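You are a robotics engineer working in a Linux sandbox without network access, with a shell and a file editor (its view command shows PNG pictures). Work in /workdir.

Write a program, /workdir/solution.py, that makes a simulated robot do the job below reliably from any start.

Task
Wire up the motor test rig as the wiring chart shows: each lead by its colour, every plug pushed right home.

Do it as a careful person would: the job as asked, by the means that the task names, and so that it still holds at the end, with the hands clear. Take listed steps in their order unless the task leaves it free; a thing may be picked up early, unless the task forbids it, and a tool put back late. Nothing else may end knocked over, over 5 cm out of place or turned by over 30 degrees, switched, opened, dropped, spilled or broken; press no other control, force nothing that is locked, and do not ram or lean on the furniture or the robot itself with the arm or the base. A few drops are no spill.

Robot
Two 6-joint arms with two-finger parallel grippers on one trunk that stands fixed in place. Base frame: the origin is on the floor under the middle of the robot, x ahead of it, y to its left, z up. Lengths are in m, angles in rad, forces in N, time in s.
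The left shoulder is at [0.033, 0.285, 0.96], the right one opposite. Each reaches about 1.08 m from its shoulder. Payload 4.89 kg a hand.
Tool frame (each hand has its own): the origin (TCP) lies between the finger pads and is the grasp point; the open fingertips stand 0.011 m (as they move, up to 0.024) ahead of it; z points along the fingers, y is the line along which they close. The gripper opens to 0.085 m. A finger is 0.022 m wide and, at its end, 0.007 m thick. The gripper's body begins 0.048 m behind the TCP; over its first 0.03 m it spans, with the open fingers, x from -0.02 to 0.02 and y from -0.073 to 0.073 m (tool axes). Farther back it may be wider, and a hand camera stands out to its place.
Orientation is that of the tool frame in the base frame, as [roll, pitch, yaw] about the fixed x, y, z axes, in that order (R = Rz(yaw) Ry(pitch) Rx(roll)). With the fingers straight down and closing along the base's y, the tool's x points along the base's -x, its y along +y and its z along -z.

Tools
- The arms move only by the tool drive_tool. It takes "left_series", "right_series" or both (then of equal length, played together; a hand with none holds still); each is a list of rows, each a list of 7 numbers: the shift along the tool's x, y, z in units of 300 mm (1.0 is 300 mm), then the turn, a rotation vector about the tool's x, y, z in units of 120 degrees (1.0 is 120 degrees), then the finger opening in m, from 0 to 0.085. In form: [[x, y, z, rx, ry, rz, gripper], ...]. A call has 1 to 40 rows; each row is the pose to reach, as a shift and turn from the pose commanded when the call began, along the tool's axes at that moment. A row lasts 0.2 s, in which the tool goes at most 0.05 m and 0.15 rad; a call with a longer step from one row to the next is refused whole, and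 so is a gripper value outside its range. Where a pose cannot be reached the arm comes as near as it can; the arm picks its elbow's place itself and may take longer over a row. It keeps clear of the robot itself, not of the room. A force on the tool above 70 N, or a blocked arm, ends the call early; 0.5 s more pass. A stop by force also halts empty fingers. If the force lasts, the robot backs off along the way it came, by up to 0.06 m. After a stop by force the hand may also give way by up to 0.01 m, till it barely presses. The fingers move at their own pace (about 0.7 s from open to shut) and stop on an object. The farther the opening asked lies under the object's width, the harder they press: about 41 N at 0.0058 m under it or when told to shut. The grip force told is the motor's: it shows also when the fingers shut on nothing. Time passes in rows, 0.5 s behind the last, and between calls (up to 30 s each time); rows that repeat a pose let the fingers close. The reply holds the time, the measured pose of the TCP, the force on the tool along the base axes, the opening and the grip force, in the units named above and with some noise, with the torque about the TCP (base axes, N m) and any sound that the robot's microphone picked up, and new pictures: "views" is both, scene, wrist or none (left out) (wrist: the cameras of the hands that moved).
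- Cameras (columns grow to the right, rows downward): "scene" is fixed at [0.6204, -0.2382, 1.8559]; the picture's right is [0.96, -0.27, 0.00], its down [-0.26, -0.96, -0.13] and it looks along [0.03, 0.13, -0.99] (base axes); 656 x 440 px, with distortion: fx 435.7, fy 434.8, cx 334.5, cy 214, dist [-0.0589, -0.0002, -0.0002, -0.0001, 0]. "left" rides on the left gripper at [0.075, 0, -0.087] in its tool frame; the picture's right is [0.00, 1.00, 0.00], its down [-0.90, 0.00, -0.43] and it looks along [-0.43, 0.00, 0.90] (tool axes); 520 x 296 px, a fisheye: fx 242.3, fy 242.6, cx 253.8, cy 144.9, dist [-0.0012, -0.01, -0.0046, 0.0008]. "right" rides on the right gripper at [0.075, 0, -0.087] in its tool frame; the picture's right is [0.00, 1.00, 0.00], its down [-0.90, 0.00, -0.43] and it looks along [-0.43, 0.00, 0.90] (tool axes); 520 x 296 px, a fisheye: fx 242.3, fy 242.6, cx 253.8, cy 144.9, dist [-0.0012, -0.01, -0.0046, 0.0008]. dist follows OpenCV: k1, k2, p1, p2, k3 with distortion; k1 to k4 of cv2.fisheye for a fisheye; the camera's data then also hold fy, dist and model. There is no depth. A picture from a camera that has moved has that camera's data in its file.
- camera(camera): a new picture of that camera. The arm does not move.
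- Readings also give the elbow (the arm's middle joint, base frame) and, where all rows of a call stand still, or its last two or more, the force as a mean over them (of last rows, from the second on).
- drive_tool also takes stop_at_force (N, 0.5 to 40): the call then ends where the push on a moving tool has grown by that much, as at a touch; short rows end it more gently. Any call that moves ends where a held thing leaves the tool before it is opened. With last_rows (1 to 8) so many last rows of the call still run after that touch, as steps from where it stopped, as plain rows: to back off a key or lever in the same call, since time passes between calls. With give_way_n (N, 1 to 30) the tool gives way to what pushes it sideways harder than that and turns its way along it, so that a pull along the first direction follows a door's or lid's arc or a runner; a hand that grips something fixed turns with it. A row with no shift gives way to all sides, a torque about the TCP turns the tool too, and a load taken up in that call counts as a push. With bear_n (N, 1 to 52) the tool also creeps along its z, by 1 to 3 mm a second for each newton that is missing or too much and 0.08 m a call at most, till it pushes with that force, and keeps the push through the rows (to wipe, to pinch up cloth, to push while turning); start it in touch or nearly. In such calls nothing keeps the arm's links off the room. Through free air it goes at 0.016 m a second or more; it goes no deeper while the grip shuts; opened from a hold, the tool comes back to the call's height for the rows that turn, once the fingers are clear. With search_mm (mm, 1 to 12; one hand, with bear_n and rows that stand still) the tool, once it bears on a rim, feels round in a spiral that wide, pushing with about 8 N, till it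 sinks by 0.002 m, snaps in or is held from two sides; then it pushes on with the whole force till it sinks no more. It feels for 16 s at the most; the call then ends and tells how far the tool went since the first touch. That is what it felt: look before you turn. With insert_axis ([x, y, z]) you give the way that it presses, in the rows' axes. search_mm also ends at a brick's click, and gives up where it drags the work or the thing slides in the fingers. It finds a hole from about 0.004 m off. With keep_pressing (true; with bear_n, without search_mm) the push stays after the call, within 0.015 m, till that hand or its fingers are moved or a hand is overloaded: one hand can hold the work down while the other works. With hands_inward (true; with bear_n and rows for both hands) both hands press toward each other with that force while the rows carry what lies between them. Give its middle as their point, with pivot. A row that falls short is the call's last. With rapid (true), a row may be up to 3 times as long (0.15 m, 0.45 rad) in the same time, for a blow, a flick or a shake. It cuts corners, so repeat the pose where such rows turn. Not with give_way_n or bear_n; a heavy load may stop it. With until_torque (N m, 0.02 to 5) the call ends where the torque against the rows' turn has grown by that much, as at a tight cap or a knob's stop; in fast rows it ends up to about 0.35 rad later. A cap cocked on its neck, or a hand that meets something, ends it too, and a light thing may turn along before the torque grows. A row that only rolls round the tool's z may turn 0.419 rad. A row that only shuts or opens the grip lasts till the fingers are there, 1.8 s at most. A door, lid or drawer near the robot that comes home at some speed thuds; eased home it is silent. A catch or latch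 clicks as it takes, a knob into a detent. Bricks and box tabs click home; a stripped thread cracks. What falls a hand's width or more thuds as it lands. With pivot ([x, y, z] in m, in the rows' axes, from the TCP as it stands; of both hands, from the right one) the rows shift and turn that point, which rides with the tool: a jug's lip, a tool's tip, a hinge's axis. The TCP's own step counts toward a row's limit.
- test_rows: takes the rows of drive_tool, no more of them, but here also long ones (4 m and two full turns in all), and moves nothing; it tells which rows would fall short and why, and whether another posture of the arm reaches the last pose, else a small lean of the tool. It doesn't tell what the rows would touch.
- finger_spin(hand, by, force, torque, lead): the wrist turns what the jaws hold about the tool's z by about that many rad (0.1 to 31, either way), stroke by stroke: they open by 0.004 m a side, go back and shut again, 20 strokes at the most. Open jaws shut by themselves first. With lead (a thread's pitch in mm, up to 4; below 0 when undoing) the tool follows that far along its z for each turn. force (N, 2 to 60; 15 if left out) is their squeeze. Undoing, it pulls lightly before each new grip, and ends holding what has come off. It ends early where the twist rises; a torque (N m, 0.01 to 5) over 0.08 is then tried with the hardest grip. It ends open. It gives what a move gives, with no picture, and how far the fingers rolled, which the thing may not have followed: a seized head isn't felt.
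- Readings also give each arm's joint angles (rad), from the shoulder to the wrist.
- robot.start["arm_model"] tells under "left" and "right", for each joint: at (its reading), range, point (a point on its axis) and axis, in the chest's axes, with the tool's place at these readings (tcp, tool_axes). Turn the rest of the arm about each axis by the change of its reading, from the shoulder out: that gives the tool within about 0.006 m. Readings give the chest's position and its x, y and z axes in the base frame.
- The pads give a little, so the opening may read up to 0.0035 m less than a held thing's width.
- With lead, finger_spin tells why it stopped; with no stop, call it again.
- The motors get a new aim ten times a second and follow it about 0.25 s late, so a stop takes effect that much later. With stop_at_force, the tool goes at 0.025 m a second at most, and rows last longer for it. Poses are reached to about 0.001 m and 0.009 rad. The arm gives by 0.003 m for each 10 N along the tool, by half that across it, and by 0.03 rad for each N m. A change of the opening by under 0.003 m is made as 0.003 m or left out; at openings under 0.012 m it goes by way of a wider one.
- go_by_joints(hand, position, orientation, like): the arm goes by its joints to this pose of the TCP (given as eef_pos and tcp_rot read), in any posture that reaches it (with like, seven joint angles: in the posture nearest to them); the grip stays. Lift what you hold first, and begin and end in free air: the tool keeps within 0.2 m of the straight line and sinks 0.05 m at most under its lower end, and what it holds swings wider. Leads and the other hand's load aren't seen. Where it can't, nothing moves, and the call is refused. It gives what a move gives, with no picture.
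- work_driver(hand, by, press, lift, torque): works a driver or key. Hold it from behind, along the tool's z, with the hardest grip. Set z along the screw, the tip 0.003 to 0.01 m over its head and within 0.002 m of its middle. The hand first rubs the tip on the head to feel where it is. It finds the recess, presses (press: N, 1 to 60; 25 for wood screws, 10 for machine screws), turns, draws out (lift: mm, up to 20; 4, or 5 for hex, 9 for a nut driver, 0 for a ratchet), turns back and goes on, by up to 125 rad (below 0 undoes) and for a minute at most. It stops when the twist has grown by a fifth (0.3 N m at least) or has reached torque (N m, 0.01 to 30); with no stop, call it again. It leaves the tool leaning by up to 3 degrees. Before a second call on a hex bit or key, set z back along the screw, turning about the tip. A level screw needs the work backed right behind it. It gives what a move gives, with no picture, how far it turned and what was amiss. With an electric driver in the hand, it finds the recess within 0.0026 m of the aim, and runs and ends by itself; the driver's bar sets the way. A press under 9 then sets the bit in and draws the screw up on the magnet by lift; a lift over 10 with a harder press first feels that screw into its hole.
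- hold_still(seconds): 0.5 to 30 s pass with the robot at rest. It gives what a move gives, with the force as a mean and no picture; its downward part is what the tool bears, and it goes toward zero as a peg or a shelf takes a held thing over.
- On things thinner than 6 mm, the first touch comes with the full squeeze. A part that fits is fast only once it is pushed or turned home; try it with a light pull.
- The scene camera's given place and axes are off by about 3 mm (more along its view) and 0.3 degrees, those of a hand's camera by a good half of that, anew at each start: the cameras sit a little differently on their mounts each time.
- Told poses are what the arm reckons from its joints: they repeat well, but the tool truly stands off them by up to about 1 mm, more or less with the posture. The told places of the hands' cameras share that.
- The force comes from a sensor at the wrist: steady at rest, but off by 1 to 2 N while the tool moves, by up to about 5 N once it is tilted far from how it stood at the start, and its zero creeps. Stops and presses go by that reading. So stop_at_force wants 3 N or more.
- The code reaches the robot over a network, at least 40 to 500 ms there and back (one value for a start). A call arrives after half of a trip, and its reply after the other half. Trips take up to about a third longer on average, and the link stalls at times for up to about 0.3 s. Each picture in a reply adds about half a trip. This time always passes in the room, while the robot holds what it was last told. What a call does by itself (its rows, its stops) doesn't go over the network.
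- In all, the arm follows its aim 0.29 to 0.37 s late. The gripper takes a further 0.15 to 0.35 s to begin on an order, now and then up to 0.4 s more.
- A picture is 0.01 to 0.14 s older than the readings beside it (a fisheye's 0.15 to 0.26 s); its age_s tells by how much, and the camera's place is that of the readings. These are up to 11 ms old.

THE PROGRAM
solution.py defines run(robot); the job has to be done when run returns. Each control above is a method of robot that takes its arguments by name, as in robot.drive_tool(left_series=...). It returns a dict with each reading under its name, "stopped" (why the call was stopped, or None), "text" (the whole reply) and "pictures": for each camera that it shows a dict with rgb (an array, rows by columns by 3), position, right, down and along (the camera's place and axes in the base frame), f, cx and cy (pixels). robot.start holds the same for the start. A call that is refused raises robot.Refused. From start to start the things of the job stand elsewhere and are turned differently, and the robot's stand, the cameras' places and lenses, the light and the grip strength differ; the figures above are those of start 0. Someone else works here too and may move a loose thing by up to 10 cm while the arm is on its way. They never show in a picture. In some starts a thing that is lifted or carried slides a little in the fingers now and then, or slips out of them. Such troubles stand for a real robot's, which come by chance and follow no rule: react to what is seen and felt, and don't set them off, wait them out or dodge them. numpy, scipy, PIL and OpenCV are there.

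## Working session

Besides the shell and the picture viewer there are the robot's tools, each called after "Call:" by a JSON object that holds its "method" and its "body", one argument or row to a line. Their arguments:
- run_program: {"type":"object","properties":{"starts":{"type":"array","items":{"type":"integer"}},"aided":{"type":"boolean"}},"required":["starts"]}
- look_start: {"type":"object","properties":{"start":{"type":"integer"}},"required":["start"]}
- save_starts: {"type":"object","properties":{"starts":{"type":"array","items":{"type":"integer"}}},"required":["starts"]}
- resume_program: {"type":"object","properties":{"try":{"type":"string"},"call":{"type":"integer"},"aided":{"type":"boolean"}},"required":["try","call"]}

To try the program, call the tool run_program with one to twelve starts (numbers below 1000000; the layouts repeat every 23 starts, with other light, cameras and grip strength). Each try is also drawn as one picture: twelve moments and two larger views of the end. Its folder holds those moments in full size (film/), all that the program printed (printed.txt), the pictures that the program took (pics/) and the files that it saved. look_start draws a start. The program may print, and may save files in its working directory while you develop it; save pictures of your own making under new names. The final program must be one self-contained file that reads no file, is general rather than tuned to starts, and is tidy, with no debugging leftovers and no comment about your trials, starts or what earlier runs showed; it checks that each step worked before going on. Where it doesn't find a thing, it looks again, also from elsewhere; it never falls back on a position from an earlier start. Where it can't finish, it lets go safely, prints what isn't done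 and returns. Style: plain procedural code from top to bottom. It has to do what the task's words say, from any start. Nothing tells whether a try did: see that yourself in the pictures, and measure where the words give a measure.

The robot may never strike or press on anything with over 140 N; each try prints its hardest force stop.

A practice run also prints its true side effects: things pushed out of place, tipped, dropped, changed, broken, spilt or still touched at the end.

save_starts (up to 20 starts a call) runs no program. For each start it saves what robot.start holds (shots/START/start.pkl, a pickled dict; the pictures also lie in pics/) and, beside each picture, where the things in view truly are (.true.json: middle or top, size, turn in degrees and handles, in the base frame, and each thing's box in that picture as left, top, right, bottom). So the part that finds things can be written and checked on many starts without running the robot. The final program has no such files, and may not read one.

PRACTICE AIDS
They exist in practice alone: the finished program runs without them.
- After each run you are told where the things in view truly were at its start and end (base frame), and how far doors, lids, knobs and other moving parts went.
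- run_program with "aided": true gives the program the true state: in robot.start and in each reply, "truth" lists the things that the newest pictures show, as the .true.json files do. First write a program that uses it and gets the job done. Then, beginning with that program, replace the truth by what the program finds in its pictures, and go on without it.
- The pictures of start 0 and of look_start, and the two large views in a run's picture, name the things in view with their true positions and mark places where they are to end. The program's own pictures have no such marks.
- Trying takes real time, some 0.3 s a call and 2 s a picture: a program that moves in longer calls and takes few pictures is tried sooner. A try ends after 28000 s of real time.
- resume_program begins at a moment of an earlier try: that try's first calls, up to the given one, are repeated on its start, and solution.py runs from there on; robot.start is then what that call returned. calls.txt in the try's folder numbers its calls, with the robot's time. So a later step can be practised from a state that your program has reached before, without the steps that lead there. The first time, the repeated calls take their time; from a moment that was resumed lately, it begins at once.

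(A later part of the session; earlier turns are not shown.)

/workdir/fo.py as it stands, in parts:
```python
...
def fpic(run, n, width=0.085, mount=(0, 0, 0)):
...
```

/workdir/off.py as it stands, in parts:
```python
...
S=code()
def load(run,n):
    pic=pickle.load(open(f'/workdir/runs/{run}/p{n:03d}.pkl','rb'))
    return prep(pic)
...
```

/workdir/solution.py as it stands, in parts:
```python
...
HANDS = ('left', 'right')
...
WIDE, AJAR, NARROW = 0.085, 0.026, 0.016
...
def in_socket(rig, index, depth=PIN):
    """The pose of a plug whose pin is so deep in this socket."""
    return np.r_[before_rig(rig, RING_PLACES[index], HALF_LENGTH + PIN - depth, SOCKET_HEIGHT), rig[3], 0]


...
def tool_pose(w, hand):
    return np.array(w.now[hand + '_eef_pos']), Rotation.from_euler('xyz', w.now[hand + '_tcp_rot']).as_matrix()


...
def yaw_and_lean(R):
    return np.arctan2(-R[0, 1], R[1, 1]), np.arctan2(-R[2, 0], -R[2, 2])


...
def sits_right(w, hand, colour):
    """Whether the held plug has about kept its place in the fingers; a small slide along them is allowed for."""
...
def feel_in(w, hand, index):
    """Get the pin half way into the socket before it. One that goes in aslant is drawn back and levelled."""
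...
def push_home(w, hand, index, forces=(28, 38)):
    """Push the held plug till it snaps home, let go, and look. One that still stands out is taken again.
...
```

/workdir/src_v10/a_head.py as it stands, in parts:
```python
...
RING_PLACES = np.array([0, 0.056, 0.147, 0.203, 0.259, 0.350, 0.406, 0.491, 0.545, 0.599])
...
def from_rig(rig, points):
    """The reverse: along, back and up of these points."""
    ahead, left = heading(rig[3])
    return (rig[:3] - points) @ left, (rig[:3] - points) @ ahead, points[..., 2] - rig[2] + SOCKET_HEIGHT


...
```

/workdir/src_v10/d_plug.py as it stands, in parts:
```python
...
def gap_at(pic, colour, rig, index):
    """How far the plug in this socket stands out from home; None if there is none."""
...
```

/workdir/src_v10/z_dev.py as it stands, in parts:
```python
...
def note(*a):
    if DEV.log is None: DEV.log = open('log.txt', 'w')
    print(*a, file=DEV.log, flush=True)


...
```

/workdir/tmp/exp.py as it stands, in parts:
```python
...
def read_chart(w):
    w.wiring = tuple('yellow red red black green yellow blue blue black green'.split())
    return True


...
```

Call:
{"method": "run_program", "body": {
  "starts": [3012,3013,3014,3015,3016,3017,3018,3019,3020,3021,3022,3023],
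  "aided": false
}}

```text
start 3012: the program ran to its end; ended at 485 s after 261 calls; force stops 0; side effects: none; picture: runs/037_start3012/film.png
truly, at the start (base frame, m): red lead middle [0.66, 0.285, 0.743]; red plug middle [0.791, 0.278, 0.747], turned -109.0 degrees; red plug middle [0.768, 0.21, 0.747], turned -109.0 degrees; yellow lead middle [0.634, 0.129, 0.743]; yellow plug middle [0.766, 0.121, 0.747], turned -109.0 degrees; yellow plug middle [0.742, 0.053, 0.747], turned -109.0 degrees; black lead middle [0.64, -0.154, 0.743]; black plug middle [0.744, -0.06, 0.747], turned -63.0 degrees; black plug middle [0.777, -0.124, 0.747], turned -63.0 degrees; green lead middle [0.584, -0.187, 0.741]; green plug middle [0.714, -0.212, 0.747], turned -117.0 degrees; green plug middle [0.681, -0.276, 0.747], turned -117.0 degrees; blue lead middle [0.663, -0.479, 0.743]; blue plug middle [0.793, -0.455, 0.747], turned -95.0 degrees; blue plug middle [0.786, -0.526, 0.747], turned -95.0 degrees
truly, at the end (base frame, m): red lead middle [0.731, 0.094, 0.763]; red plug middle [0.854, 0.142, 0.792], turned -90.0 degrees; red plug middle [0.854, 0.051, 0.792], turned -90.0 degrees; yellow lead middle [0.765, 0.022, 0.766]; yellow plug middle [0.854, 0.198, 0.792], turned -90.0 degrees; yellow plug middle [0.854, -0.152, 0.792], turned -90.0 degrees; black lead middle [0.758, -0.176, 0.762]; black plug middle [0.854, -0.005, 0.792], turned -90.0 degrees; black plug middle [0.854, -0.347, 0.792], turned -90.0 degrees; green lead middle [0.764, -0.23, 0.759]; green plug middle [0.854, -0.061, 0.792], turned -90.0 degrees; green plug middle [0.854, -0.401, 0.792], turned -90.0 degrees; blue lead middle [0.731, -0.248, 0.763]; blue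 plug middle [0.854, -0.208, 0.792], turned -90.0 degrees; blue plug middle [0.854, -0.293, 0.792], turned -90.0 degrees
All ten plugs are home.

start 3013: the program ran to its end; ended at 563 s after 250 calls; force stops 0; side effects: none; picture: runs/037_start3013/film.png
truly, at the start (base frame, m): red lead middle [0.614, 0.117, 0.742]; red plug middle [0.713, 0.205, 0.747], turned -64.0 degrees; red plug middle [0.744, 0.14, 0.747], turned -64.0 degrees; yellow lead middle [0.677, -0.08, 0.743]; yellow plug middle [0.77, 0.013, 0.747], turned -61.0 degrees; yellow plug middle [0.806, -0.049, 0.747], turned -60.0 degrees; black lead middle [0.678, -0.165, 0.744]; black plug middle [0.81, -0.172, 0.747], turned -109.0 degrees; black plug middle [0.786, -0.24, 0.747], turned -109.0 degrees; green lead middle [0.559, -0.318, 0.737]; green plug middle [0.678, -0.262, 0.747], turned -80.0 degrees; green plug middle [0.69, -0.333, 0.747], turned -80.0 degrees; blue lead middle [0.613, -0.43, 0.742]; blue plug middle [0.745, -0.433, 0.747], turned -107.0 degrees; blue plug middle [0.723, -0.502, 0.747], turned -107.0 degrees
truly, at the end (base frame, m): red lead middle [0.731, 0.043, 0.763]; red plug middle [0.854, 0.092, 0.792], turned -90.0 degrees; red plug middle [0.854, 0.001, 0.792], turned -90.0 degrees; yellow lead middle [0.769, -0.026, 0.76]; yellow plug middle [0.854, 0.148, 0.792], turned -90.0 degrees; yellow plug middle [0.854, -0.202, 0.792], turned -90.0 degrees; black lead middle [0.765, -0.225, 0.76]; black plug middle [0.854, -0.055, 0.792], turned -90.0 degrees; black plug middle [0.854, -0.397, 0.792], turned -90.0 degrees; green lead middle [0.762, -0.281, 0.76]; green plug middle [0.854, -0.111, 0.792], turned -90.0 degrees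; green plug middle [0.854, -0.451, 0.792], turned -90.0 degrees; blue lead middle [0.731, -0.298, 0.763]; blue plug middle [0.854, -0.258, 0.792], turned -90.0 degrees; blue plug middle [0.854, -0.343, 0.792], turned -90.0 degrees
truly, parts that move: radio tuning knob turns from 0 (shut) to 270 (open) degrees: 0 at the start, 0 to 0 on the way, 0 at the end
All ten plugs are home.

start 3014: the program ran to its end; ended at 668 s after 317 calls; force stops 0; side effects: none; picture: runs/037_start3014/film.png
truly, at the start (base frame, m): red lead middle [0.605, 0.198, 0.745]; red plug middle [0.732, 0.228, 0.747], turned -92.0 degrees; red plug middle [0.732, 0.156, 0.747], turned -89.0 degrees; yellow lead middle [0.678, 0.137, 0.746]; yellow plug middle [0.809, 0.159, 0.747], turned -96.0 degrees; yellow plug middle [0.801, 0.088, 0.747], turned -97.0 degrees; black lead middle [0.665, 0.078, 0.743]; black plug middle [0.788, 0.031, 0.747], turned -127.0 degrees; black plug middle [0.744, -0.026, 0.747], turned -127.0 degrees; green lead middle [0.637, -0.268, 0.743]; green plug middle [0.74, -0.19, 0.747], turned -65.0 degrees; green plug middle [0.771, -0.256, 0.747], turned -65.0 degrees; blue lead middle [0.583, -0.421, 0.74]; blue plug middle [0.688, -0.342, 0.747], turned -69.0 degrees; blue plug middle [0.714, -0.41, 0.747], turned -69.0 degrees
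truly, at the end (base frame, m): red lead middle [0.733, 0.163, 0.76]; red plug middle [0.854, 0.192, 0.792], turned -90.0 degrees; red plug middle [0.854, 0.101, 0.792], turned -90.0 degrees; yellow lead middle [0.765, 0.073, 0.765]; yellow plug middle [0.854, 0.248, 0.792], turned -90.0 degrees; yellow plug middle [0.854, -0.102, 0.792], turned -90.0 degrees; black lead middle [0.767, -0.119, 0.761]; black plug middle [0.854, 0.045, 0.792], turned -90.0 degrees; black plug middle [0.854, -0.297, 0.792], turned -90.0 degrees; green lead middle [0.761, -0.18, 0.763]; green plug middle [0.854, -0.011, 0.792], turned -90.0 degrees; green plug middle [0.854, -0.351, 0.792], turned -90.0 degrees; blue lead middle [0.731, -0.198, 0.763]; blue plug middle [0.854, -0.158, 0.792], turned -90.0 degrees; blue plug middle [0.854, -0.243, 0.792], turned -90.0 degrees
All ten plugs are home.

start 3015: the program ran to its end; ended at 534 s after 230 calls; force stops 0; side effects: none; picture: runs/037_start3015/film.png
truly, at the start (base frame, m): red lead middle [0.588, 0.255, 0.741]; red plug middle [0.69, 0.338, 0.747], turned -67.0 degrees; red plug middle [0.719, 0.272, 0.747], turned -67.0 degrees; yellow lead middle [0.64, 0.027, 0.743]; yellow plug middle [0.749, 0.102, 0.747], turned -71.0 degrees; yellow plug middle [0.772, 0.034, 0.747], turned -73.0 degrees; black lead middle [0.636, -0.075, 0.744]; black plug middle [0.763, -0.036, 0.747], turned -87.0 degrees; black plug middle [0.764, -0.108, 0.747], turned -89.0 degrees; green lead middle [0.657, -0.248, 0.743]; green plug middle [0.753, -0.157, 0.747], turned -62.0 degrees; green plug middle [0.786, -0.221, 0.747], turned -62.0 degrees; blue lead middle [0.634, -0.467, 0.743]; blue plug middle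 [0.744, -0.395, 0.747], turned -73.0 degrees; blue plug middle [0.766, -0.464, 0.747], turned -73.0 degrees
truly, at the end (base frame, m): red lead middle [0.731, 0.144, 0.763]; red plug middle [0.854, 0.192, 0.792], turned -90.0 degrees; red plug middle [0.854, 0.101, 0.792], turned -90.0 degrees; yellow lead middle [0.767, 0.074, 0.762]; yellow plug middle [0.854, 0.248, 0.792], turned -90.0 degrees; yellow plug middle [0.854, -0.102, 0.792], turned -90.0 degrees; black lead middle [0.764, -0.125, 0.761]; black plug middle [0.854, 0.045, 0.792], turned -90.0 degrees; black plug middle [0.854, -0.297, 0.792], turned -90.0 degrees; green lead middle [0.762, -0.18, 0.761]; green plug middle [0.854, -0.011, 0.792], turned -90.0 degrees; green plug middle [0.854, -0.351, 0.792], turned -90.0 degrees; blue lead middle [0.731, -0.198, 0.763]; blue plug middle [0.854, -0.158, 0.792], turned -90.0 degrees; blue plug middle [0.854, -0.243, 0.792], turned -90.0 degrees; wiring chart middle [1.131, -0.098, 0.873], turned -89.0 degrees
truly, parts that move: radio tuning knob turns from 0 (shut) to 270 (open) degrees: 0 at the start, 0 to 0 on the way, 0 at the end
All ten plugs are home.

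start 3016: the program ran to its end; ended at 650 s after 283 calls; force stops 0; side effects: none; picture: runs/037_start3016/film.png
truly, at the start (base frame, m): red lead middle [0.605, 0.211, 0.743]; red plug middle [0.686, 0.315, 0.747], turned -53.0 degrees; red plug middle [0.729, 0.257, 0.747], turned -54.0 degrees; yellow lead middle [0.657, 0.178, 0.743]; yellow plug middle [0.784, 0.145, 0.747], turned -119.0 degrees; yellow plug middle [0.749, 0.083, 0.747], turned -118.0 degrees; black lead middle [0.67, -0.063, 0.744]; black plug middle [0.787, -0.003, 0.747], turned -78.0 degrees; black plug middle [0.802, -0.073, 0.747], turned -78.0 degrees; green lead middle [0.609, -0.132, 0.742]; green plug middle [0.741, -0.129, 0.747], turned -105.0 degrees; green plug middle [0.723, -0.198, 0.747], turned -105.0 degrees; blue lead middle [0.641, -0.47, 0.743]; blue plug middle [0.725, -0.368, 0.747], turned -55.0 degrees; blue plug middle [0.766, -0.427, 0.747], turned -55.0 degrees
truly, at the end (base frame, m): red lead middle [0.73, 0.148, 0.761]; red plug middle [0.854, 0.192, 0.792], turned -90.0 degrees; red plug middle [0.854, 0.101, 0.792], turned -90.0 degrees; yellow lead middle [0.764, 0.074, 0.769]; yellow plug middle [0.854, 0.248, 0.792], turned -90.0 degrees; yellow plug middle [0.854, -0.102, 0.792], turned -90.0 degrees; black lead middle [0.763, -0.126, 0.761]; black plug middle [0.854, 0.045, 0.792], turned -90.0 degrees; black plug middle [0.854, -0.297, 0.792], turned -90.0 degrees; green lead middle [0.765, -0.18, 0.758]; green plug middle [0.854, -0.011, 0.792], turned -90.0 degrees; green plug middle [0.854, -0.351, 0.792], turned -90.0 degrees; blue lead middle [0.731, -0.198, 0.763]; blue plug middle [0.854, -0.158, 0.792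], turned -90.0 degrees; blue plug middle [0.854, -0.243, 0.792], turned -90.0 degrees
All ten plugs are home.

start 3017: the program ran to its end; ended at 466 s after 244 calls; force stops 0; side effects: none; picture: runs/037_start3017/film.png
truly, at the start (base frame, m): red lead middle [0.606, 0.386, 0.742]; red plug middle [0.732, 0.346, 0.747], turned -123.0 degrees; red plug middle [0.692, 0.286, 0.747], turned -123.0 degrees; yellow lead middle [0.679, 0.154, 0.743]; yellow plug middle [0.811, 0.159, 0.747], turned -104.0 degrees; yellow plug middle [0.794, 0.089, 0.747], turned -104.0 degrees; black lead middle [0.663, -0.074, 0.743]; black plug middle [0.764, 0.004, 0.747], turned -71.0 degrees; black plug middle [0.8, -0.064, 0.747], turned -70.0 degrees; green lead middle [0.633, -0.09, 0.743]; green plug middle [0.754, -0.143, 0.747], turned -125.0 degrees; green plug middle [0.711, -0.199, 0.747], turned -127.0 degrees; blue lead middle [0.643, -0.31, 0.743]; blue plug middle [0.774, -0.293, 0.747], turned -99.0 degrees; blue plug middle [0.763, -0.364, 0.747], turned -99.0 degrees
truly, at the end (base frame, m): red lead middle [0.731, 0.144, 0.763]; red plug middle [0.854, 0.192, 0.792], turned -90.0 degrees; red plug middle [0.854, 0.101, 0.792], turned -90.0 degrees; yellow lead middle [0.764, 0.072, 0.768]; yellow plug middle [0.854, 0.248, 0.792], turned -90.0 degrees; yellow plug middle [0.854, -0.102, 0.792], turned -90.0 degrees; black lead middle [0.759, -0.126, 0.768]; black plug middle [0.854, 0.045, 0.792], turned -90.0 degrees; black plug middle [0.854, -0.297, 0.792], turned -90.0 degrees; green lead middle [0.76, -0.179, 0.765]; green plug middle [0.854, -0.011, 0.792], turned -90.0 degrees; green plug middle [0.854, -0.351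, 0.792], turned -90.0 degrees; blue lead middle [0.733, -0.203, 0.759]; blue plug middle [0.854, -0.158, 0.792], turned -90.0 degrees; blue plug middle [0.854, -0.243, 0.792], turned -90.0 degrees
truly, parts that move: radio tuning knob turns from 0 (shut) to 270 (open) degrees: 0 at the start, 0 to 0 on the way, 0 at the end
All ten plugs are home.

start 3018: the program ran to its end; ended at 649 s after 294 calls; force stops 0; side effects: none; picture: runs/037_start3018/film.png
truly, at the start (base frame, m): red lead middle [0.56, 0.277, 0.736]; red plug middle [0.684, 0.32, 0.747], turned -87.0 degrees; red plug middle [0.688, 0.248, 0.747], turned -87.0 degrees; yellow lead middle [0.654, 0.026, 0.744]; yellow plug middle [0.759, 0.108, 0.747], turned -65.0 degrees; yellow plug middle [0.785, 0.038, 0.747], turned -68.0 degrees; black lead middle [0.672, -0.099, 0.745]; black plug middle [0.788, -0.04, 0.747], turned -80.0 degrees; black plug middle [0.805, -0.111, 0.747], turned -79.0 degrees; green lead middle [0.67, -0.203, 0.743]; green plug middle [0.802, -0.207, 0.747], turned -108.0 degrees; green plug middle [0.78, -0.276, 0.747], turned -108.0 degrees; blue lead middle [0.71, -0.496, 0.743]; blue plug middle [0.822, -0.426, 0.747], turned -74.0 degrees; blue plug middle [0.842, -0.495, 0.747], turned -74.0 degrees
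truly, at the end (base frame, m): red lead middle [0.732, 0.144, 0.761]; red plug middle [0.854, 0.192, 0.792], turned -90.0 degrees; red plug middle [0.854, 0.101, 0.792], turned -90.0 degrees; yellow lead middle [0.762, 0.075, 0.768]; yellow plug middle [0.854, 0.248, 0.792], turned -90.0 degrees; yellow plug middle [0.854, -0.102, 0.792], turned -90.0 degrees; black lead middle [0.769, -0.127, 0.76]; black plug middle [0.854, 0.045, 0.792], turned -90.0 degrees; black plug middle [0.854, -0.297, 0.792], turned -90.0 degrees; green lead middle [0.761, -0.181, 0.762]; green plug middle [0.854, -0.011, 0.792], turned -90.0 degrees; green plug middle [0.854, -0.351, 0.792], turned -90.0 degrees; blue lead middle [0.749, -0.19, 0.766]; blue plug middle [0.854, -0.243, 0.792], turned -90.0 degrees; blue plug middle [0.854, -0.158, 0.792], turned -90.0 degrees
truly, parts that move: radio tuning knob turns from 0 (shut) to 270 (open) degrees: 0 at the start, 0 to 0 on the way, 0 at the end
All ten plugs are home.

start 3019: the program ran to its end; ended at 512 s after 223 calls; force stops 0; side effects: none; picture: runs/037_start3019/film.png
truly, at the start (base frame, m): red lead middle [0.61, 0.235, 0.742]; red plug middle [0.717, 0.312, 0.747], turned -70.0 degrees; red plug middle [0.741, 0.244, 0.747], turned -70.0 degrees; yellow lead middle [0.634, 0.012, 0.743]; yellow plug middle [0.722, 0.11, 0.747], turned -58.0 degrees; yellow plug middle [0.76, 0.049, 0.747], turned -58.0 degrees; black lead middle [0.63, -0.048, 0.744]; black plug middle [0.755, -0.004, 0.747], turned -87.0 degrees; black plug middle [0.759, -0.076, 0.747], turned -87.0 degrees; green lead middle [0.588, -0.234, 0.741]; green plug middle [0.694, -0.155, 0.747], turned -69.0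 degrees; green plug middle [0.719, -0.222, 0.747], turned -69.0 degrees; blue lead middle [0.67, -0.383, 0.743]; blue plug middle [0.8, -0.409, 0.747], turned -117.0 degrees; blue plug middle [0.766, -0.473, 0.747], turned -117.0 degrees
truly, at the end (base frame, m): red lead middle [0.731, 0.143, 0.763]; red plug middle [0.854, 0.192, 0.792], turned -90.0 degrees; red plug middle [0.854, 0.101, 0.792], turned -90.0 degrees; yellow lead middle [0.767, 0.073, 0.762]; yellow plug middle [0.854, 0.248, 0.792], turned -90.0 degrees; yellow plug middle [0.854, -0.102, 0.792], turned -90.0 degrees; black lead middle [0.765, -0.126, 0.759]; black plug middle [0.854, 0.045, 0.792], turned -90.0 degrees; black plug middle [0.854, -0.297, 0.792], turned -90.0 degrees; green lead middle [0.761, -0.181, 0.763]; green plug middle [0.854, -0.011, 0.792], turned -90.0 degrees; green plug middle [0.854, -0.351, 0.792], turned -90.0 degrees; blue lead middle [0.731, -0.198, 0.763]; blue plug middle [0.854, -0.158, 0.792], turned -90.0 degrees; blue plug middle [0.854, -0.243, 0.792], turned -90.0 degrees
truly, parts that move: radio tuning knob turns from 0 (shut) to 270 (open) degrees: 0 at the start, 0 to 0 on the way, 0 at the end
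All ten plugs are home.

start 3020: the program ran to its end; ended at 648 s after 268 calls; force stops 0; side effects: none; picture: runs/037_start3020/film.png
truly, at the start (base frame, m): red lead middle [0.652, 0.336, 0.743]; red plug middle [0.777, 0.295, 0.747], turned -124.0 degrees; red plug middle [0.737, 0.235, 0.747], turned -124.0 degrees; yellow lead middle [0.663, 0.08, 0.743]; yellow plug middle [0.788, 0.121, 0.747], turned -88.0 degrees; yellow plug middle [0.791, 0.049, 0.747], turned -88.0 degrees; black lead middle [0.645, -0.125, 0.743]; black plug middle [0.743, -0.037, 0.747], turned -64.0 degrees; black plug middle [0.774, -0.101, 0.747], turned -64.0 degrees; green lead middle [0.65, -0.317, 0.743]; green plug middle [0.743, -0.224, 0.747], turned -61.0 degrees; green plug middle [0.778, -0.287, 0.747], turned -61.0 degrees; blue lead middle [0.667, -0.362, 0.744]; blue plug middle [0.797, -0.344, 0.747], turned -97.0 degrees; blue plug middle [0.788, -0.416, 0.747], turned -97.0 degrees
truly, at the end (base frame, m): red lead middle [0.731, 0.144, 0.763]; red plug middle [0.854, 0.192, 0.792], turned -90.0 degrees; red plug middle [0.854, 0.101, 0.792], turned -90.0 degrees; yellow lead middle [0.765, 0.073, 0.765]; yellow plug middle [0.854, 0.248, 0.792], turned -90.0 degrees; yellow plug middle [0.854, -0.102, 0.792], turned -90.0 degrees; black lead middle [0.763, -0.126, 0.761]; black plug middle [0.854, 0.045, 0.792], turned -90.0 degrees; black plug middle [0.854, -0.297, 0.792], turned -90.0 degrees; green lead middle [0.767, -0.179, 0.759]; green plug middle [0.854, -0.011, 0.792], turned -90.0 degrees; green plug middle [0.854, -0.351, 0.792], turned -90.0 degrees; blue lead middle [0.778, -0.263, 0.775]; blue plug middle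 [0.854, -0.158, 0.792], turned -89.0 degrees; blue plug middle [0.854, -0.243, 0.792], turned -90.0 degrees; radio volume knob middle [0.531, 0.748, 0.906], turned to 0.0 degrees (shut 0.0, open 270.0)
truly, parts that move: radio volume knob turns from 0 (shut) to 270 (open) degrees: 0 at the start, 0 to 0 on the way, 0 at the end
All ten plugs are home.

start 3021: the program ran to its end; ended at 599 s after 266 calls; force stops 0; side effects: none; picture: runs/037_start3021/film.png
truly, at the start (base frame, m): red lead middle [0.622, 0.306, 0.743]; red plug middle [0.749, 0.272, 0.747], turned -121.0 degrees; red plug middle [0.713, 0.21, 0.747], turned -121.0 degrees; yellow lead middle [0.658, -0.009, 0.744]; yellow plug middle [0.766, 0.067, 0.747], turned -71.0 degrees; yellow plug middle [0.79, -0.001, 0.747], turned -71.0 degrees; black lead middle [0.665, -0.123, 0.743]; black plug middle [0.782, -0.063, 0.747], turned -79.0 degrees; black plug middle [0.796, -0.134, 0.747], turned -79.0 degrees; green lead middle [0.614, -0.283, 0.742]; green plug middle [0.732, -0.224, 0.747], turned -80.0 degrees; green plug middle [0.745, -0.295, 0.747], turned -80.0 degrees; blue lead middle [0.672, -0.363, 0.744]; blue plug middle [0.803, -0.372, 0.747], turned -109.0 degrees; blue plug middle [0.779, -0.44, 0.747], turned -109.0 degrees
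truly, at the end (base frame, m): red lead middle [0.731, 0.094, 0.763]; red plug middle [0.854, 0.142, 0.792], turned -90.0 degrees; red plug middle [0.854, 0.051, 0.792], turned -90.0 degrees; yellow lead middle [0.764, 0.022, 0.767]; yellow plug middle [0.854, 0.198, 0.792], turned -90.0 degrees; yellow plug middle [0.854, -0.152, 0.792], turned -90.0 degrees; black lead middle [0.762, -0.175, 0.764]; black plug middle [0.854, -0.005, 0.792], turned -90.0 degrees; black plug middle [0.854, -0.347, 0.792], turned -90.0 degrees; green lead middle [0.765, -0.231, 0.759]; green plug middle [0.854, -0.061, 0.792], turned -90.0 degrees; green plug middle [0.854, -0.401, 0.792], turned -90.0 degrees; blue lead middle [0.731, -0.246, 0.761]; blue plug middle [0.854, -0.208, 0.792], turned -90.0 degrees; blue plug middle [0.854, -0.293, 0.792], turned -90.0 degrees
truly, parts that move: radio tuning knob turns from 0 (shut) to 270 (open) degrees: 0 at the start, 0 to 0 on the way, 0 at the end
All ten plugs are home.

start 3022: the program ran to its end; ended at 566 s after 235 calls; force stops 0; side effects: none; picture: runs/037_start3022/film.png
truly, at the start (base frame, m): red lead middle [0.595, 0.269, 0.742]; red plug middle [0.706, 0.339, 0.747], turned -74.0 degrees; red plug middle [0.727, 0.27, 0.747], turned -74.0 degrees; yellow lead middle [0.665, 0.083, 0.743]; yellow plug middle [0.779, 0.149, 0.747], turned -76.0 degrees; yellow plug middle [0.796, 0.079, 0.747], turned -76.0 degrees; black lead middle [0.681, -0.118, 0.743]; black plug middle [0.802, -0.066, 0.747], turned -84.0 degrees; black plug middle [0.811, -0.137, 0.747], turned -83.0 degrees; green lead middle [0.666, -0.184, 0.744]; green plug middle [0.794, -0.2, 0.747], turned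 -113.0 degrees; green plug middle [0.77, -0.267, 0.747], turned -107.0 degrees; blue lead middle [0.664, -0.457, 0.743]; blue plug middle [0.771, -0.38, 0.747], turned -70.0 degrees; blue plug middle [0.795, -0.447, 0.747], turned -70.0 degrees
truly, at the end (base frame, m): red lead middle [0.731, 0.144, 0.763]; red plug middle [0.854, 0.192, 0.792], turned -90.0 degrees; red plug middle [0.854, 0.101, 0.792], turned -90.0 degrees; yellow lead middle [0.764, 0.073, 0.766]; yellow plug middle [0.854, 0.248, 0.792], turned -90.0 degrees; yellow plug middle [0.854, -0.102, 0.792], turned -90.0 degrees; black lead middle [0.764, -0.126, 0.76]; black plug middle [0.854, 0.045, 0.792], turned -90.0 degrees; black plug middle [0.854, -0.297, 0.792], turned -90.0 degrees; green lead middle [0.763, -0.182, 0.76]; green plug middle [0.854, -0.011, 0.792], turned -90.0 degrees; green plug middle [0.854, -0.351, 0.792], turned -90.0 degrees; blue lead middle [0.731, -0.198, 0.763]; blue plug middle [0.854, -0.158, 0.792], turned -90.0 degrees; blue plug middle [0.854, -0.243, 0.792], turned -90.0 degrees
truly, parts that move: radio tuning knob turns from 0 (shut) to 270 (open) degrees: 0 at the start, 0 to 0 on the way, 0 at the end
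All ten plugs are home.

start 3023: the program ran to its end; ended at 580 s after 296 calls; force stops 0; side effects: none; picture: runs/037_start3023/film.png
truly, at the start (base frame, m): red lead middle [0.642, 0.312, 0.743]; red plug middle [0.759, 0.373, 0.747], turned -78.0 degrees; red plug middle [0.773, 0.301, 0.747], turned -77.0 degrees; yellow lead middle [0.674, 0.199, 0.743]; yellow plug middle [0.802, 0.223, 0.747], turned -93.0 degrees; yellow plug middle [0.799, 0.151, 0.747], turned -92.0 degrees; black lead middle [0.636, -0.056, 0.743]; black plug middle [0.731, 0.036, 0.747], turned -62.0 degrees; black plug middle [0.765, -0.028, 0.747], turned -62.0 degrees; green lead middle [0.607, -0.241, 0.742]; green plug middle [0.706, -0.155, 0.747], turned -65.0 degrees; green plug middle [0.737, -0.22, 0.747], turned -66.0 degrees; blue lead middle [0.658, -0.297, 0.744]; blue plug middle [0.789, -0.32, 0.747], turned -115.0 degrees; blue plug middle [0.757, -0.385, 0.747], turned -115.0 degrees
truly, at the end (base frame, m): red lead middle [0.738, 0.132, 0.762]; red plug middle [0.854, 0.192, 0.792], turned -90.0 degrees; red plug middle [0.854, 0.101, 0.792], turned -90.0 degrees; yellow lead middle [0.764, 0.074, 0.767]; yellow plug middle [0.854, 0.248, 0.792], turned -90.0 degrees; yellow plug middle [0.854, -0.102, 0.792], turned -90.0 degrees; black lead middle [0.759, -0.126, 0.768]; black plug middle [0.854, 0.045, 0.792], turned -90.0 degrees; black plug middle [0.854, -0.297, 0.792], turned -90.0 degrees; green lead middle [0.765, -0.182, 0.758]; green plug middle [0.854, -0.011, 0.792], turned -90.0 degrees; green plug middle [0.853, -0.351, 0.792], turned -90.0 degrees; blue lead middle [0.732, -0.2, 0.759]; blue plug middle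 [0.854, -0.158, 0.792], turned -90.0 degrees; blue plug middle [0.854, -0.243, 0.792], turned -90.0 degrees
truly, parts that move: radio tuning knob turns from 0 (shut) to 270 (open) degrees: 0 at the start, 0 to 0 on the way, 0 at the end
All ten plugs are home.
```

```bash
cd /workdir; ls runs/037_start3023 runs/037_start3023/film; ls runs/037_start3023/pics | tail -30; cat fm.py fo.py fpre.py
```

```text
runs/037_start3023:
calls.txt
film
film.png
pics
printed.txt
solution.py

runs/037_start3023/film:
00_0s.png
01_26s.png
02_53s.png
03_75s.png
04_102s.png
05_131s.png
06_179s.png
07_242s.png
08_316s.png
09_381s.png
10_475s.png
11_580s.png
303_right.json
303_right.png
305_right.json
305_right.png
308_right.json
308_right.png
310_right.json
310_right.png
312_right.json
312_right.png
314_right.json
314_right.png
318_left.json
318_left.png
321_left.json
321_left.png
324_left.json
324_left.png
326_right.json
326_right.png
328_right.json
328_right.png
330_right.json
330_right.png
332_right.json
332_right.png
334_right.json
334_right.png
336_right.json
336_right.png
import sys, json, glob, cv2, numpy as np
# fm.py RUN cols scale n... : montage of a final run's pictures ; no n -> list
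run = sys.argv[1]
files = sorted(glob.glob(f'runs/{run}/pics/*.json'))
if len(sys.argv) == 2:
    for f in files:
        d = json.load(open(f)); n = f.split('/')[-1][:-5]
        print(n[:5], np.round(d['position'], 2).tolist(), end=' | ')
    sys.exit()
cols, scale = int(sys.argv[2]), float(sys.argv[3])
ims = []
for n in sys.argv[4:]:
    f = glob.glob(f'runs/{run}/pics/{int(n):03d}_*.png')[0]
    im = cv2.resize(cv2.imread(f), None, fx=scale, fy=scale, interpolation=cv2.INTER_CUBIC)
    cv2.putText(im, f.split('/')[-1][:5], (5, 18), 0, 0.6, (0, 255, 255), 2)
    ims.append(im)
while len(ims) % cols: ims.append(ims[0] * 0)
cv2.imwrite('tmp/pv.png', np.vstack([np.hstack(ims[i:i + cols]) for i in range(0, len(ims), cols)]))
# offline loader for final runs (png + json)
import json, glob, cv2, numpy as np
from types import SimpleNamespace
from scipy.spatial.transform import Rotation
from off import S
CAM = np.array([[0, 1, 0], [-0.9, 0, -0.43], [-0.43, 0, 0.9]]); u, _, vt = np.linalg.svd(CAM); CAM = u @ vt
def fpic(run, n, width=0.085, mount=(0, 0, 0)):
    f = glob.glob(f'runs/{run}/pics/{int(n):03d}_*.png')[0]
    d = json.load(open(f[:-4] + '.json')); hand = f[:-4].split('_')[-1]
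    d['rgb'] = cv2.imread(f)[..., ::-1]; d['position'] = np.array(d['position'])
    A = np.array([d['right'], d['down'], d['along']]); u, _, vt = np.linalg.svd(A); A = u @ vt
    R = A.T @ CAM; p = d['position'] - R @ [0.075, 0, -0.087]
    now = {hand + '_eef_pos': p, hand + '_tcp_rot': Rotation.from_matrix(R).as_euler('xyz'), hand + '_gripper_width': width}
    w = SimpleNamespace(now=now, mount={hand: np.array(mount)}, robot=SimpleNamespace(camera=lambda camera: {'pictures': {hand: d}}))
    return S.look(w, hand)
# fpre.py RUN : rig line of a final run, as the dev log would have it
import sys, glob
from fo import *
run=sys.argv[1]
names=sorted(f.split('/')[-1][:-4] for f in glob.glob(f'runs/{run}/pics/*.png'))
names=[n for n in names if not n.startswith('000')]
cams=[int(l.split()[0]) for l in open(f'runs/{run}/calls.txt') if 'camera' in l]
if len(sys.argv)>2:
    m={int(n[:3]):c for n,c in zip(names,cams)}; print({n:m[int(n)] for n in sys.argv[2:]}); sys.exit()
P=[fpic(run,int(n[:3])) for n in names[:6]]
rig=S.guess_rig(P[:2]); rigs={}; mount={}
for k,h in enumerate(S.HANDS):
    ps=P[k::2]; e=S.mount_error(ps); mount[h]=e
    for p in ps: p['position']=p['position']+p['tool'][1]@e
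    r=S.fit_rig(ps[:1],rig); rigs[h]=S.fit_rig(ps[1:],rig if r is None else r)
np.set_printoptions(linewidth=300,suppress=True)
open(f'runs/{run}/log.txt','w').write(f'rig {rigs} {mount}\n'); print(rigs,mount)
```

View /workdir/runs/037_start3023/film.png

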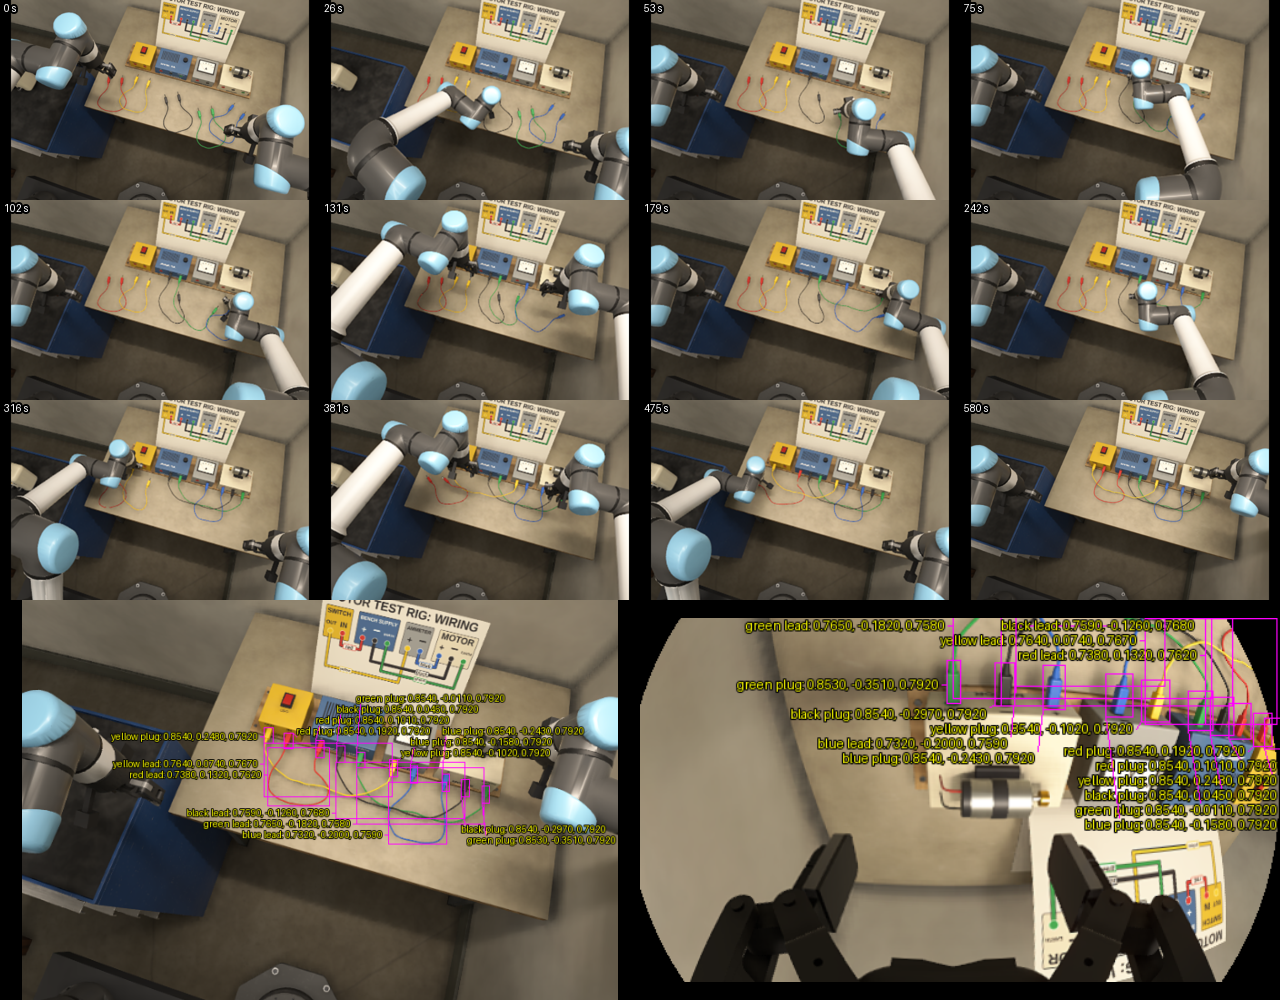

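```bash
cd /workdir && cat runs/037_start3023/calls.txt | cut -c1-170 | awk 'NR<4'; python3 fpre.py 037_start3023; cat > t58.py <<'E'
import sys,glob,json
from fo import *
array=np.array
run=sys.argv[1]
rigs,mount=eval(open(f'runs/{run}/log.txt').read()[4:].replace('} {','}, {'))
W='yellow red red black green yellow blue blue black green'.split()
for f in sorted(glob.glob(f'runs/{run}/pics/*.json'))[3:]:
    n=int(f.split('/')[-1][:3]); hand=f[:-5].split('_')[-1]
    if hand not in rigs: continue
    pic=fpic(run,n,0.026,mount[hand])
    a,b,u=S.from_rig(rigs[hand],pic['tool'][0])
    i=np.argmin(abs(S.RING_PLACES-a))
    if abs(S.RING_PLACES[i]-a)<0.005 and b<0.03 and 0.12<u<0.145:
        g=S.gap_at(pic,W[i],rigs[hand],i)
        print(n,hand,i,W[i],None if g is None else round(g*1000,2))
E
python3 t58.py 037_start3023
```

```text
1 2.1 s drive_tool
2 2.2 s camera
3 2.5 s camera
{'left': array([ 0.86059345,  0.24833584,  0.79233171, -0.00211074]), 'right': array([ 0.86065533,  0.24750266,  0.79250895, -0.00024623])} {'left': array([-0.00105925,  0.00208003,  0.00193717]), 'right': array([ 0.00051936,  0.00014241, -0.00474367])}
37 left 3 black None
66 right 4 green -0.82
92 right 6 blue -0.88
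121 right 9 green 0.02
143 right 7 blue -1.08
168 right 8 black -1.81
190 left 0 yellow -0.49
213 right 5 yellow 0.19
258 left 2 red -0.49
279 left 1 red -0.78
282 left 0 yellow -0.51
284 left 1 red -0.75
286 left 2 red -0.59
288 left 3 black -2.33
298 left 3 black None
303 right 4 green -0.49
305 right 5 yellow 0.43
308 right 6 blue -0.55
310 right 7 blue -0.89
312 right 8 black -2.16
314 right 9 green -0.17
318 left 0 yellow -0.53
321 left 1 red -0.77
324 left 2 red -0.68
326 right 4 green -0.89
328 right 5 yellow 0.12
330 right 6 blue -0.69
332 right 7 blue -0.93
334 right 8 black -1.84
336 right 9 green -0.07
```

```bash
cd /workdir && python3 fpre.py 037_start3023 121 92 ; sed -n 78,104p runs/037_start3023/calls.txt; python3 - <<'E'
import pickle,glob
d=pickle.load(open(sorted(glob.glob('/workdir/runs/036_start3010/p*.pkl'))[-1],'rb'))
print([t for t in d['truth'] if 'plug' in t['name']][:3])
E
```

```text
{'121': 98, '92': 74}
78 136.1 s drive_tool
79 137.5 s drive_tool
80 137.6 s camera
81 139.6 s drive_tool
82 142.1 s drive_tool
83 144.1 s drive_tool
84 146.2 s drive_tool
85 146.4 s camera
86 148.3 s drive_tool
87 150.1 s drive_tool
88 152.8 s drive_tool
89 169.0 s drive_tool
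90 170.3 s drive_tool
91 171.7 s drive_tool
92 171.9 s camera
93 176.0 s drive_tool
94 179.2 s drive_tool
95 180.8 s drive_tool
96 183.0 s drive_tool
97 184.7 s drive_tool
98 184.9 s camera
99 188.0 s drive_tool
100 188.2 s camera
101 188.4 s camera
102 193.0 s drive_tool
103 194.4 s drive_tool
104 194.6 s camera
[{'name': 'red plug', 'centre': [0.854, 0.192, 0.792], 'size': [0.014, 0.014, 0.052], 'yaw': -90.0, 'tilt': 90, 'foot_top_z': [0.785, 0.799]}, {'name': 'red plug', 'centre': [0.854, 0.101, 0.792], 'size': [0.014, 0.014, 0.052], 'yaw': -90.0, 'tilt': 90, 'foot_top_z': [0.785, 0.799]}, {'name': 'yellow plug', 'centre': [0.854, 0.248, 0.792], 'size': [0.014, 0.014, 0.052], 'yaw': -90.0, 'tilt': 90, 'foot_top_z': [0.785, 0.799]}]
```

```bash
cd /workdir && cat > tmp/exp2.py <<'E'


def _run(robot):
    w = SimpleNamespace(robot=robot, now=robot.start, rig=None, rigs={}, wiring=None, plugged=set(), tries=Counter(),
                        held=None, sounds=set(), views={}, chance=np.random.default_rng(0),
                        grip={hand: WIDE for hand in HANDS}, mount={hand: np.zeros(3) for hand in HANDS})
    w.aim = {hand: tool_pose(w, hand) for hand in HANDS}
    w.rigs, w.mount = PRESET
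    w.rig = np.mean(list(w.rigs.values()), axis=0)
    w.wiring = tuple('yellow red red black green yellow blue blue black green'.split())
    hand, index = HAND, INDEX
    w.grip[hand] = 0
    lean = yaw_and_lean(w.aim[hand][1])[1]
    p, R = w.aim[hand]
    w.held = R.T @ (in_socket(w.rigs[hand], index, -0.012)[:3] - p), lean
    note(sits_right(w, hand, w.wiring[index]))
    note(feel_in(w, hand, index))
    note(push_home(w, hand, index))
    note([t['centre'] for t in DEV.truth if t['name'] == w.wiring[index] + ' plug'])
E
cat > mkexp2.sh <<'E'
#!/bin/bash
cd /workdir
( cat src/[a-z]_*.py tmp/exp2.py; echo "HAND='$2'"; echo "INDEX=$3"; echo "array=np.array"; grep "^rig" runs/$1/log.txt | sed 's/^rig /PRESET = /; s/} {/}, {/' ) > solution.py; python3 -m py_compile solution.py
E
chmod +x mkexp2.sh; cp solution.py tmp/final_v10.py; ./mkexp2.sh 037_start3023 right 9
```

```text
(no output)
```

Call:
{"method": "resume_program", "body": {
  "try": "037_start3023",
  "call": 91,
  "aided": true
}}

```text
start 3023: the program ran to its end; ended at 186 s after 7 calls; force stops 0; side effects: none; picture: runs/038_start3023/film.png
truly, at the start (base frame, m): red lead middle [0.642, 0.312, 0.743]; red plug middle [0.759, 0.373, 0.747], turned -78.0 degrees; red plug middle [0.773, 0.301, 0.747], turned -77.0 degrees; yellow lead middle [0.674, 0.199, 0.743]; yellow plug middle [0.802, 0.223, 0.747], turned -93.0 degrees; yellow plug middle [0.799, 0.151, 0.747], turned -92.0 degrees; black lead middle [0.636, -0.056, 0.743]; black plug middle [0.731, 0.036, 0.747], turned -62.0 degrees; black plug middle [0.765, -0.028, 0.747], turned -62.0 degrees; green lead middle [0.607, -0.241, 0.742]; green plug middle [0.706, -0.155, 0.747], turned -65.0 degrees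; green plug middle [0.737, -0.22, 0.747], turned -66.0 degrees; blue lead middle [0.658, -0.297, 0.744]; blue plug middle [0.789, -0.32, 0.747], turned -115.0 degrees; blue plug middle [0.757, -0.385, 0.747], turned -115.0 degrees
truly, at the end (base frame, m): red lead middle [0.642, 0.312, 0.743]; red plug middle [0.759, 0.373, 0.747], turned -78.0 degrees; red plug middle [0.773, 0.301, 0.747], turned -77.0 degrees; yellow lead middle [0.674, 0.199, 0.743]; yellow plug middle [0.802, 0.223, 0.747], turned -93.0 degrees; yellow plug middle [0.799, 0.151, 0.747], turned -92.0 degrees; black lead middle [0.69, 0.0, 0.753]; black plug middle [0.854, 0.045, 0.792], turned -90.0 degrees; black plug middle [0.766, -0.028, 0.747], turned -70.0 degrees; green lead middle [0.765, -0.182, 0.759]; green plug middle [0.854, -0.011, 0.792], turned -90.0 degrees; green plug middle [0.854, -0.351, 0.792], turned -90.0 degrees; blue lead middle [0.699, -0.216, 0.751]; blue plug middle [0.854, -0.158, 0.792], turned -90.0 degrees; blue plug middle [0.754, -0.385, 0.747], turned -149.0 degrees; radio tuning knob middle [0.531, 0.701, 0.906], turned to 0.0 degrees (shut 0.0, open 270.0)
truly, parts that move: radio tuning knob turns from 0 (shut) to 270 (open) degrees: 0 at the start, 0 to 0 on the way, 0 at the end
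```

```bash
cd /workdir && cat runs/038*/log.txt | cut -c1-260; python3 fm.py 037_start3023 2 1.5 121 336 92 330; grep -h "^push 0.03" runs/030*/log.txt | awk '{print $4}' | sort | uniq -c
```

```text
  p001 front r green [ 0.815 -0.352  0.792 -0.009 -0.004] ov 0.94 err [ 1.   0.2  0.5 -0.5 -1.2] held-err [-0.5  0.5  0.7 -0.2 -1. ]
True
      c2 t176.2 r [ 0.826 -0.351  0.812] e[-0.5  1.   0.7] r[ 2. -4.  1.] F[-3.  0.  2.] w0.0139 
push 0.011 10 True depth 10.6 [-2.7  0.1  1.8] set()
True
      TEXT ['heard: snap'] 'snap'
      c3 t180.2 r [ 0.836 -0.351  0.812] e[-10.6   0.9   0.8] r[ 1. 23.  2.] F[-35.  -1.   8.] w0.0139 
push 0.0306 34 True depth 20.0 [-34.9  -1.1   7.5] {'snap'}
      c4 t181.6 r [ 0.836 -0.351  0.812] e[ 0.   0.  -0.1] r[-1. -2. -1.] F[-2. -0.  1.] w0.0139 
      c5 t183.3 r [ 0.836 -0.351  0.812] e[-0.1  0.  -0.1] r[-1. -2. -1.] F[-0. -0.  0.] w0.0260 
      c6 t185.3 r [ 0.836 -0.35   0.872] e[0.4 0.3 0.1] r[ 6. -1. -1.] F[-0. -0. -0.] w0.0260 
  p002 gap -0.0015393134759846792 r green [ 0.844 -0.351  0.793 -0.     0.   ] ov 0.00 err [-1.5 -0.5  0.5 -0.   0. ]
True
[[0.854, -0.011, 0.792], [0.854, -0.351, 0.792]]
real time 319
     35 False
     98 True
```

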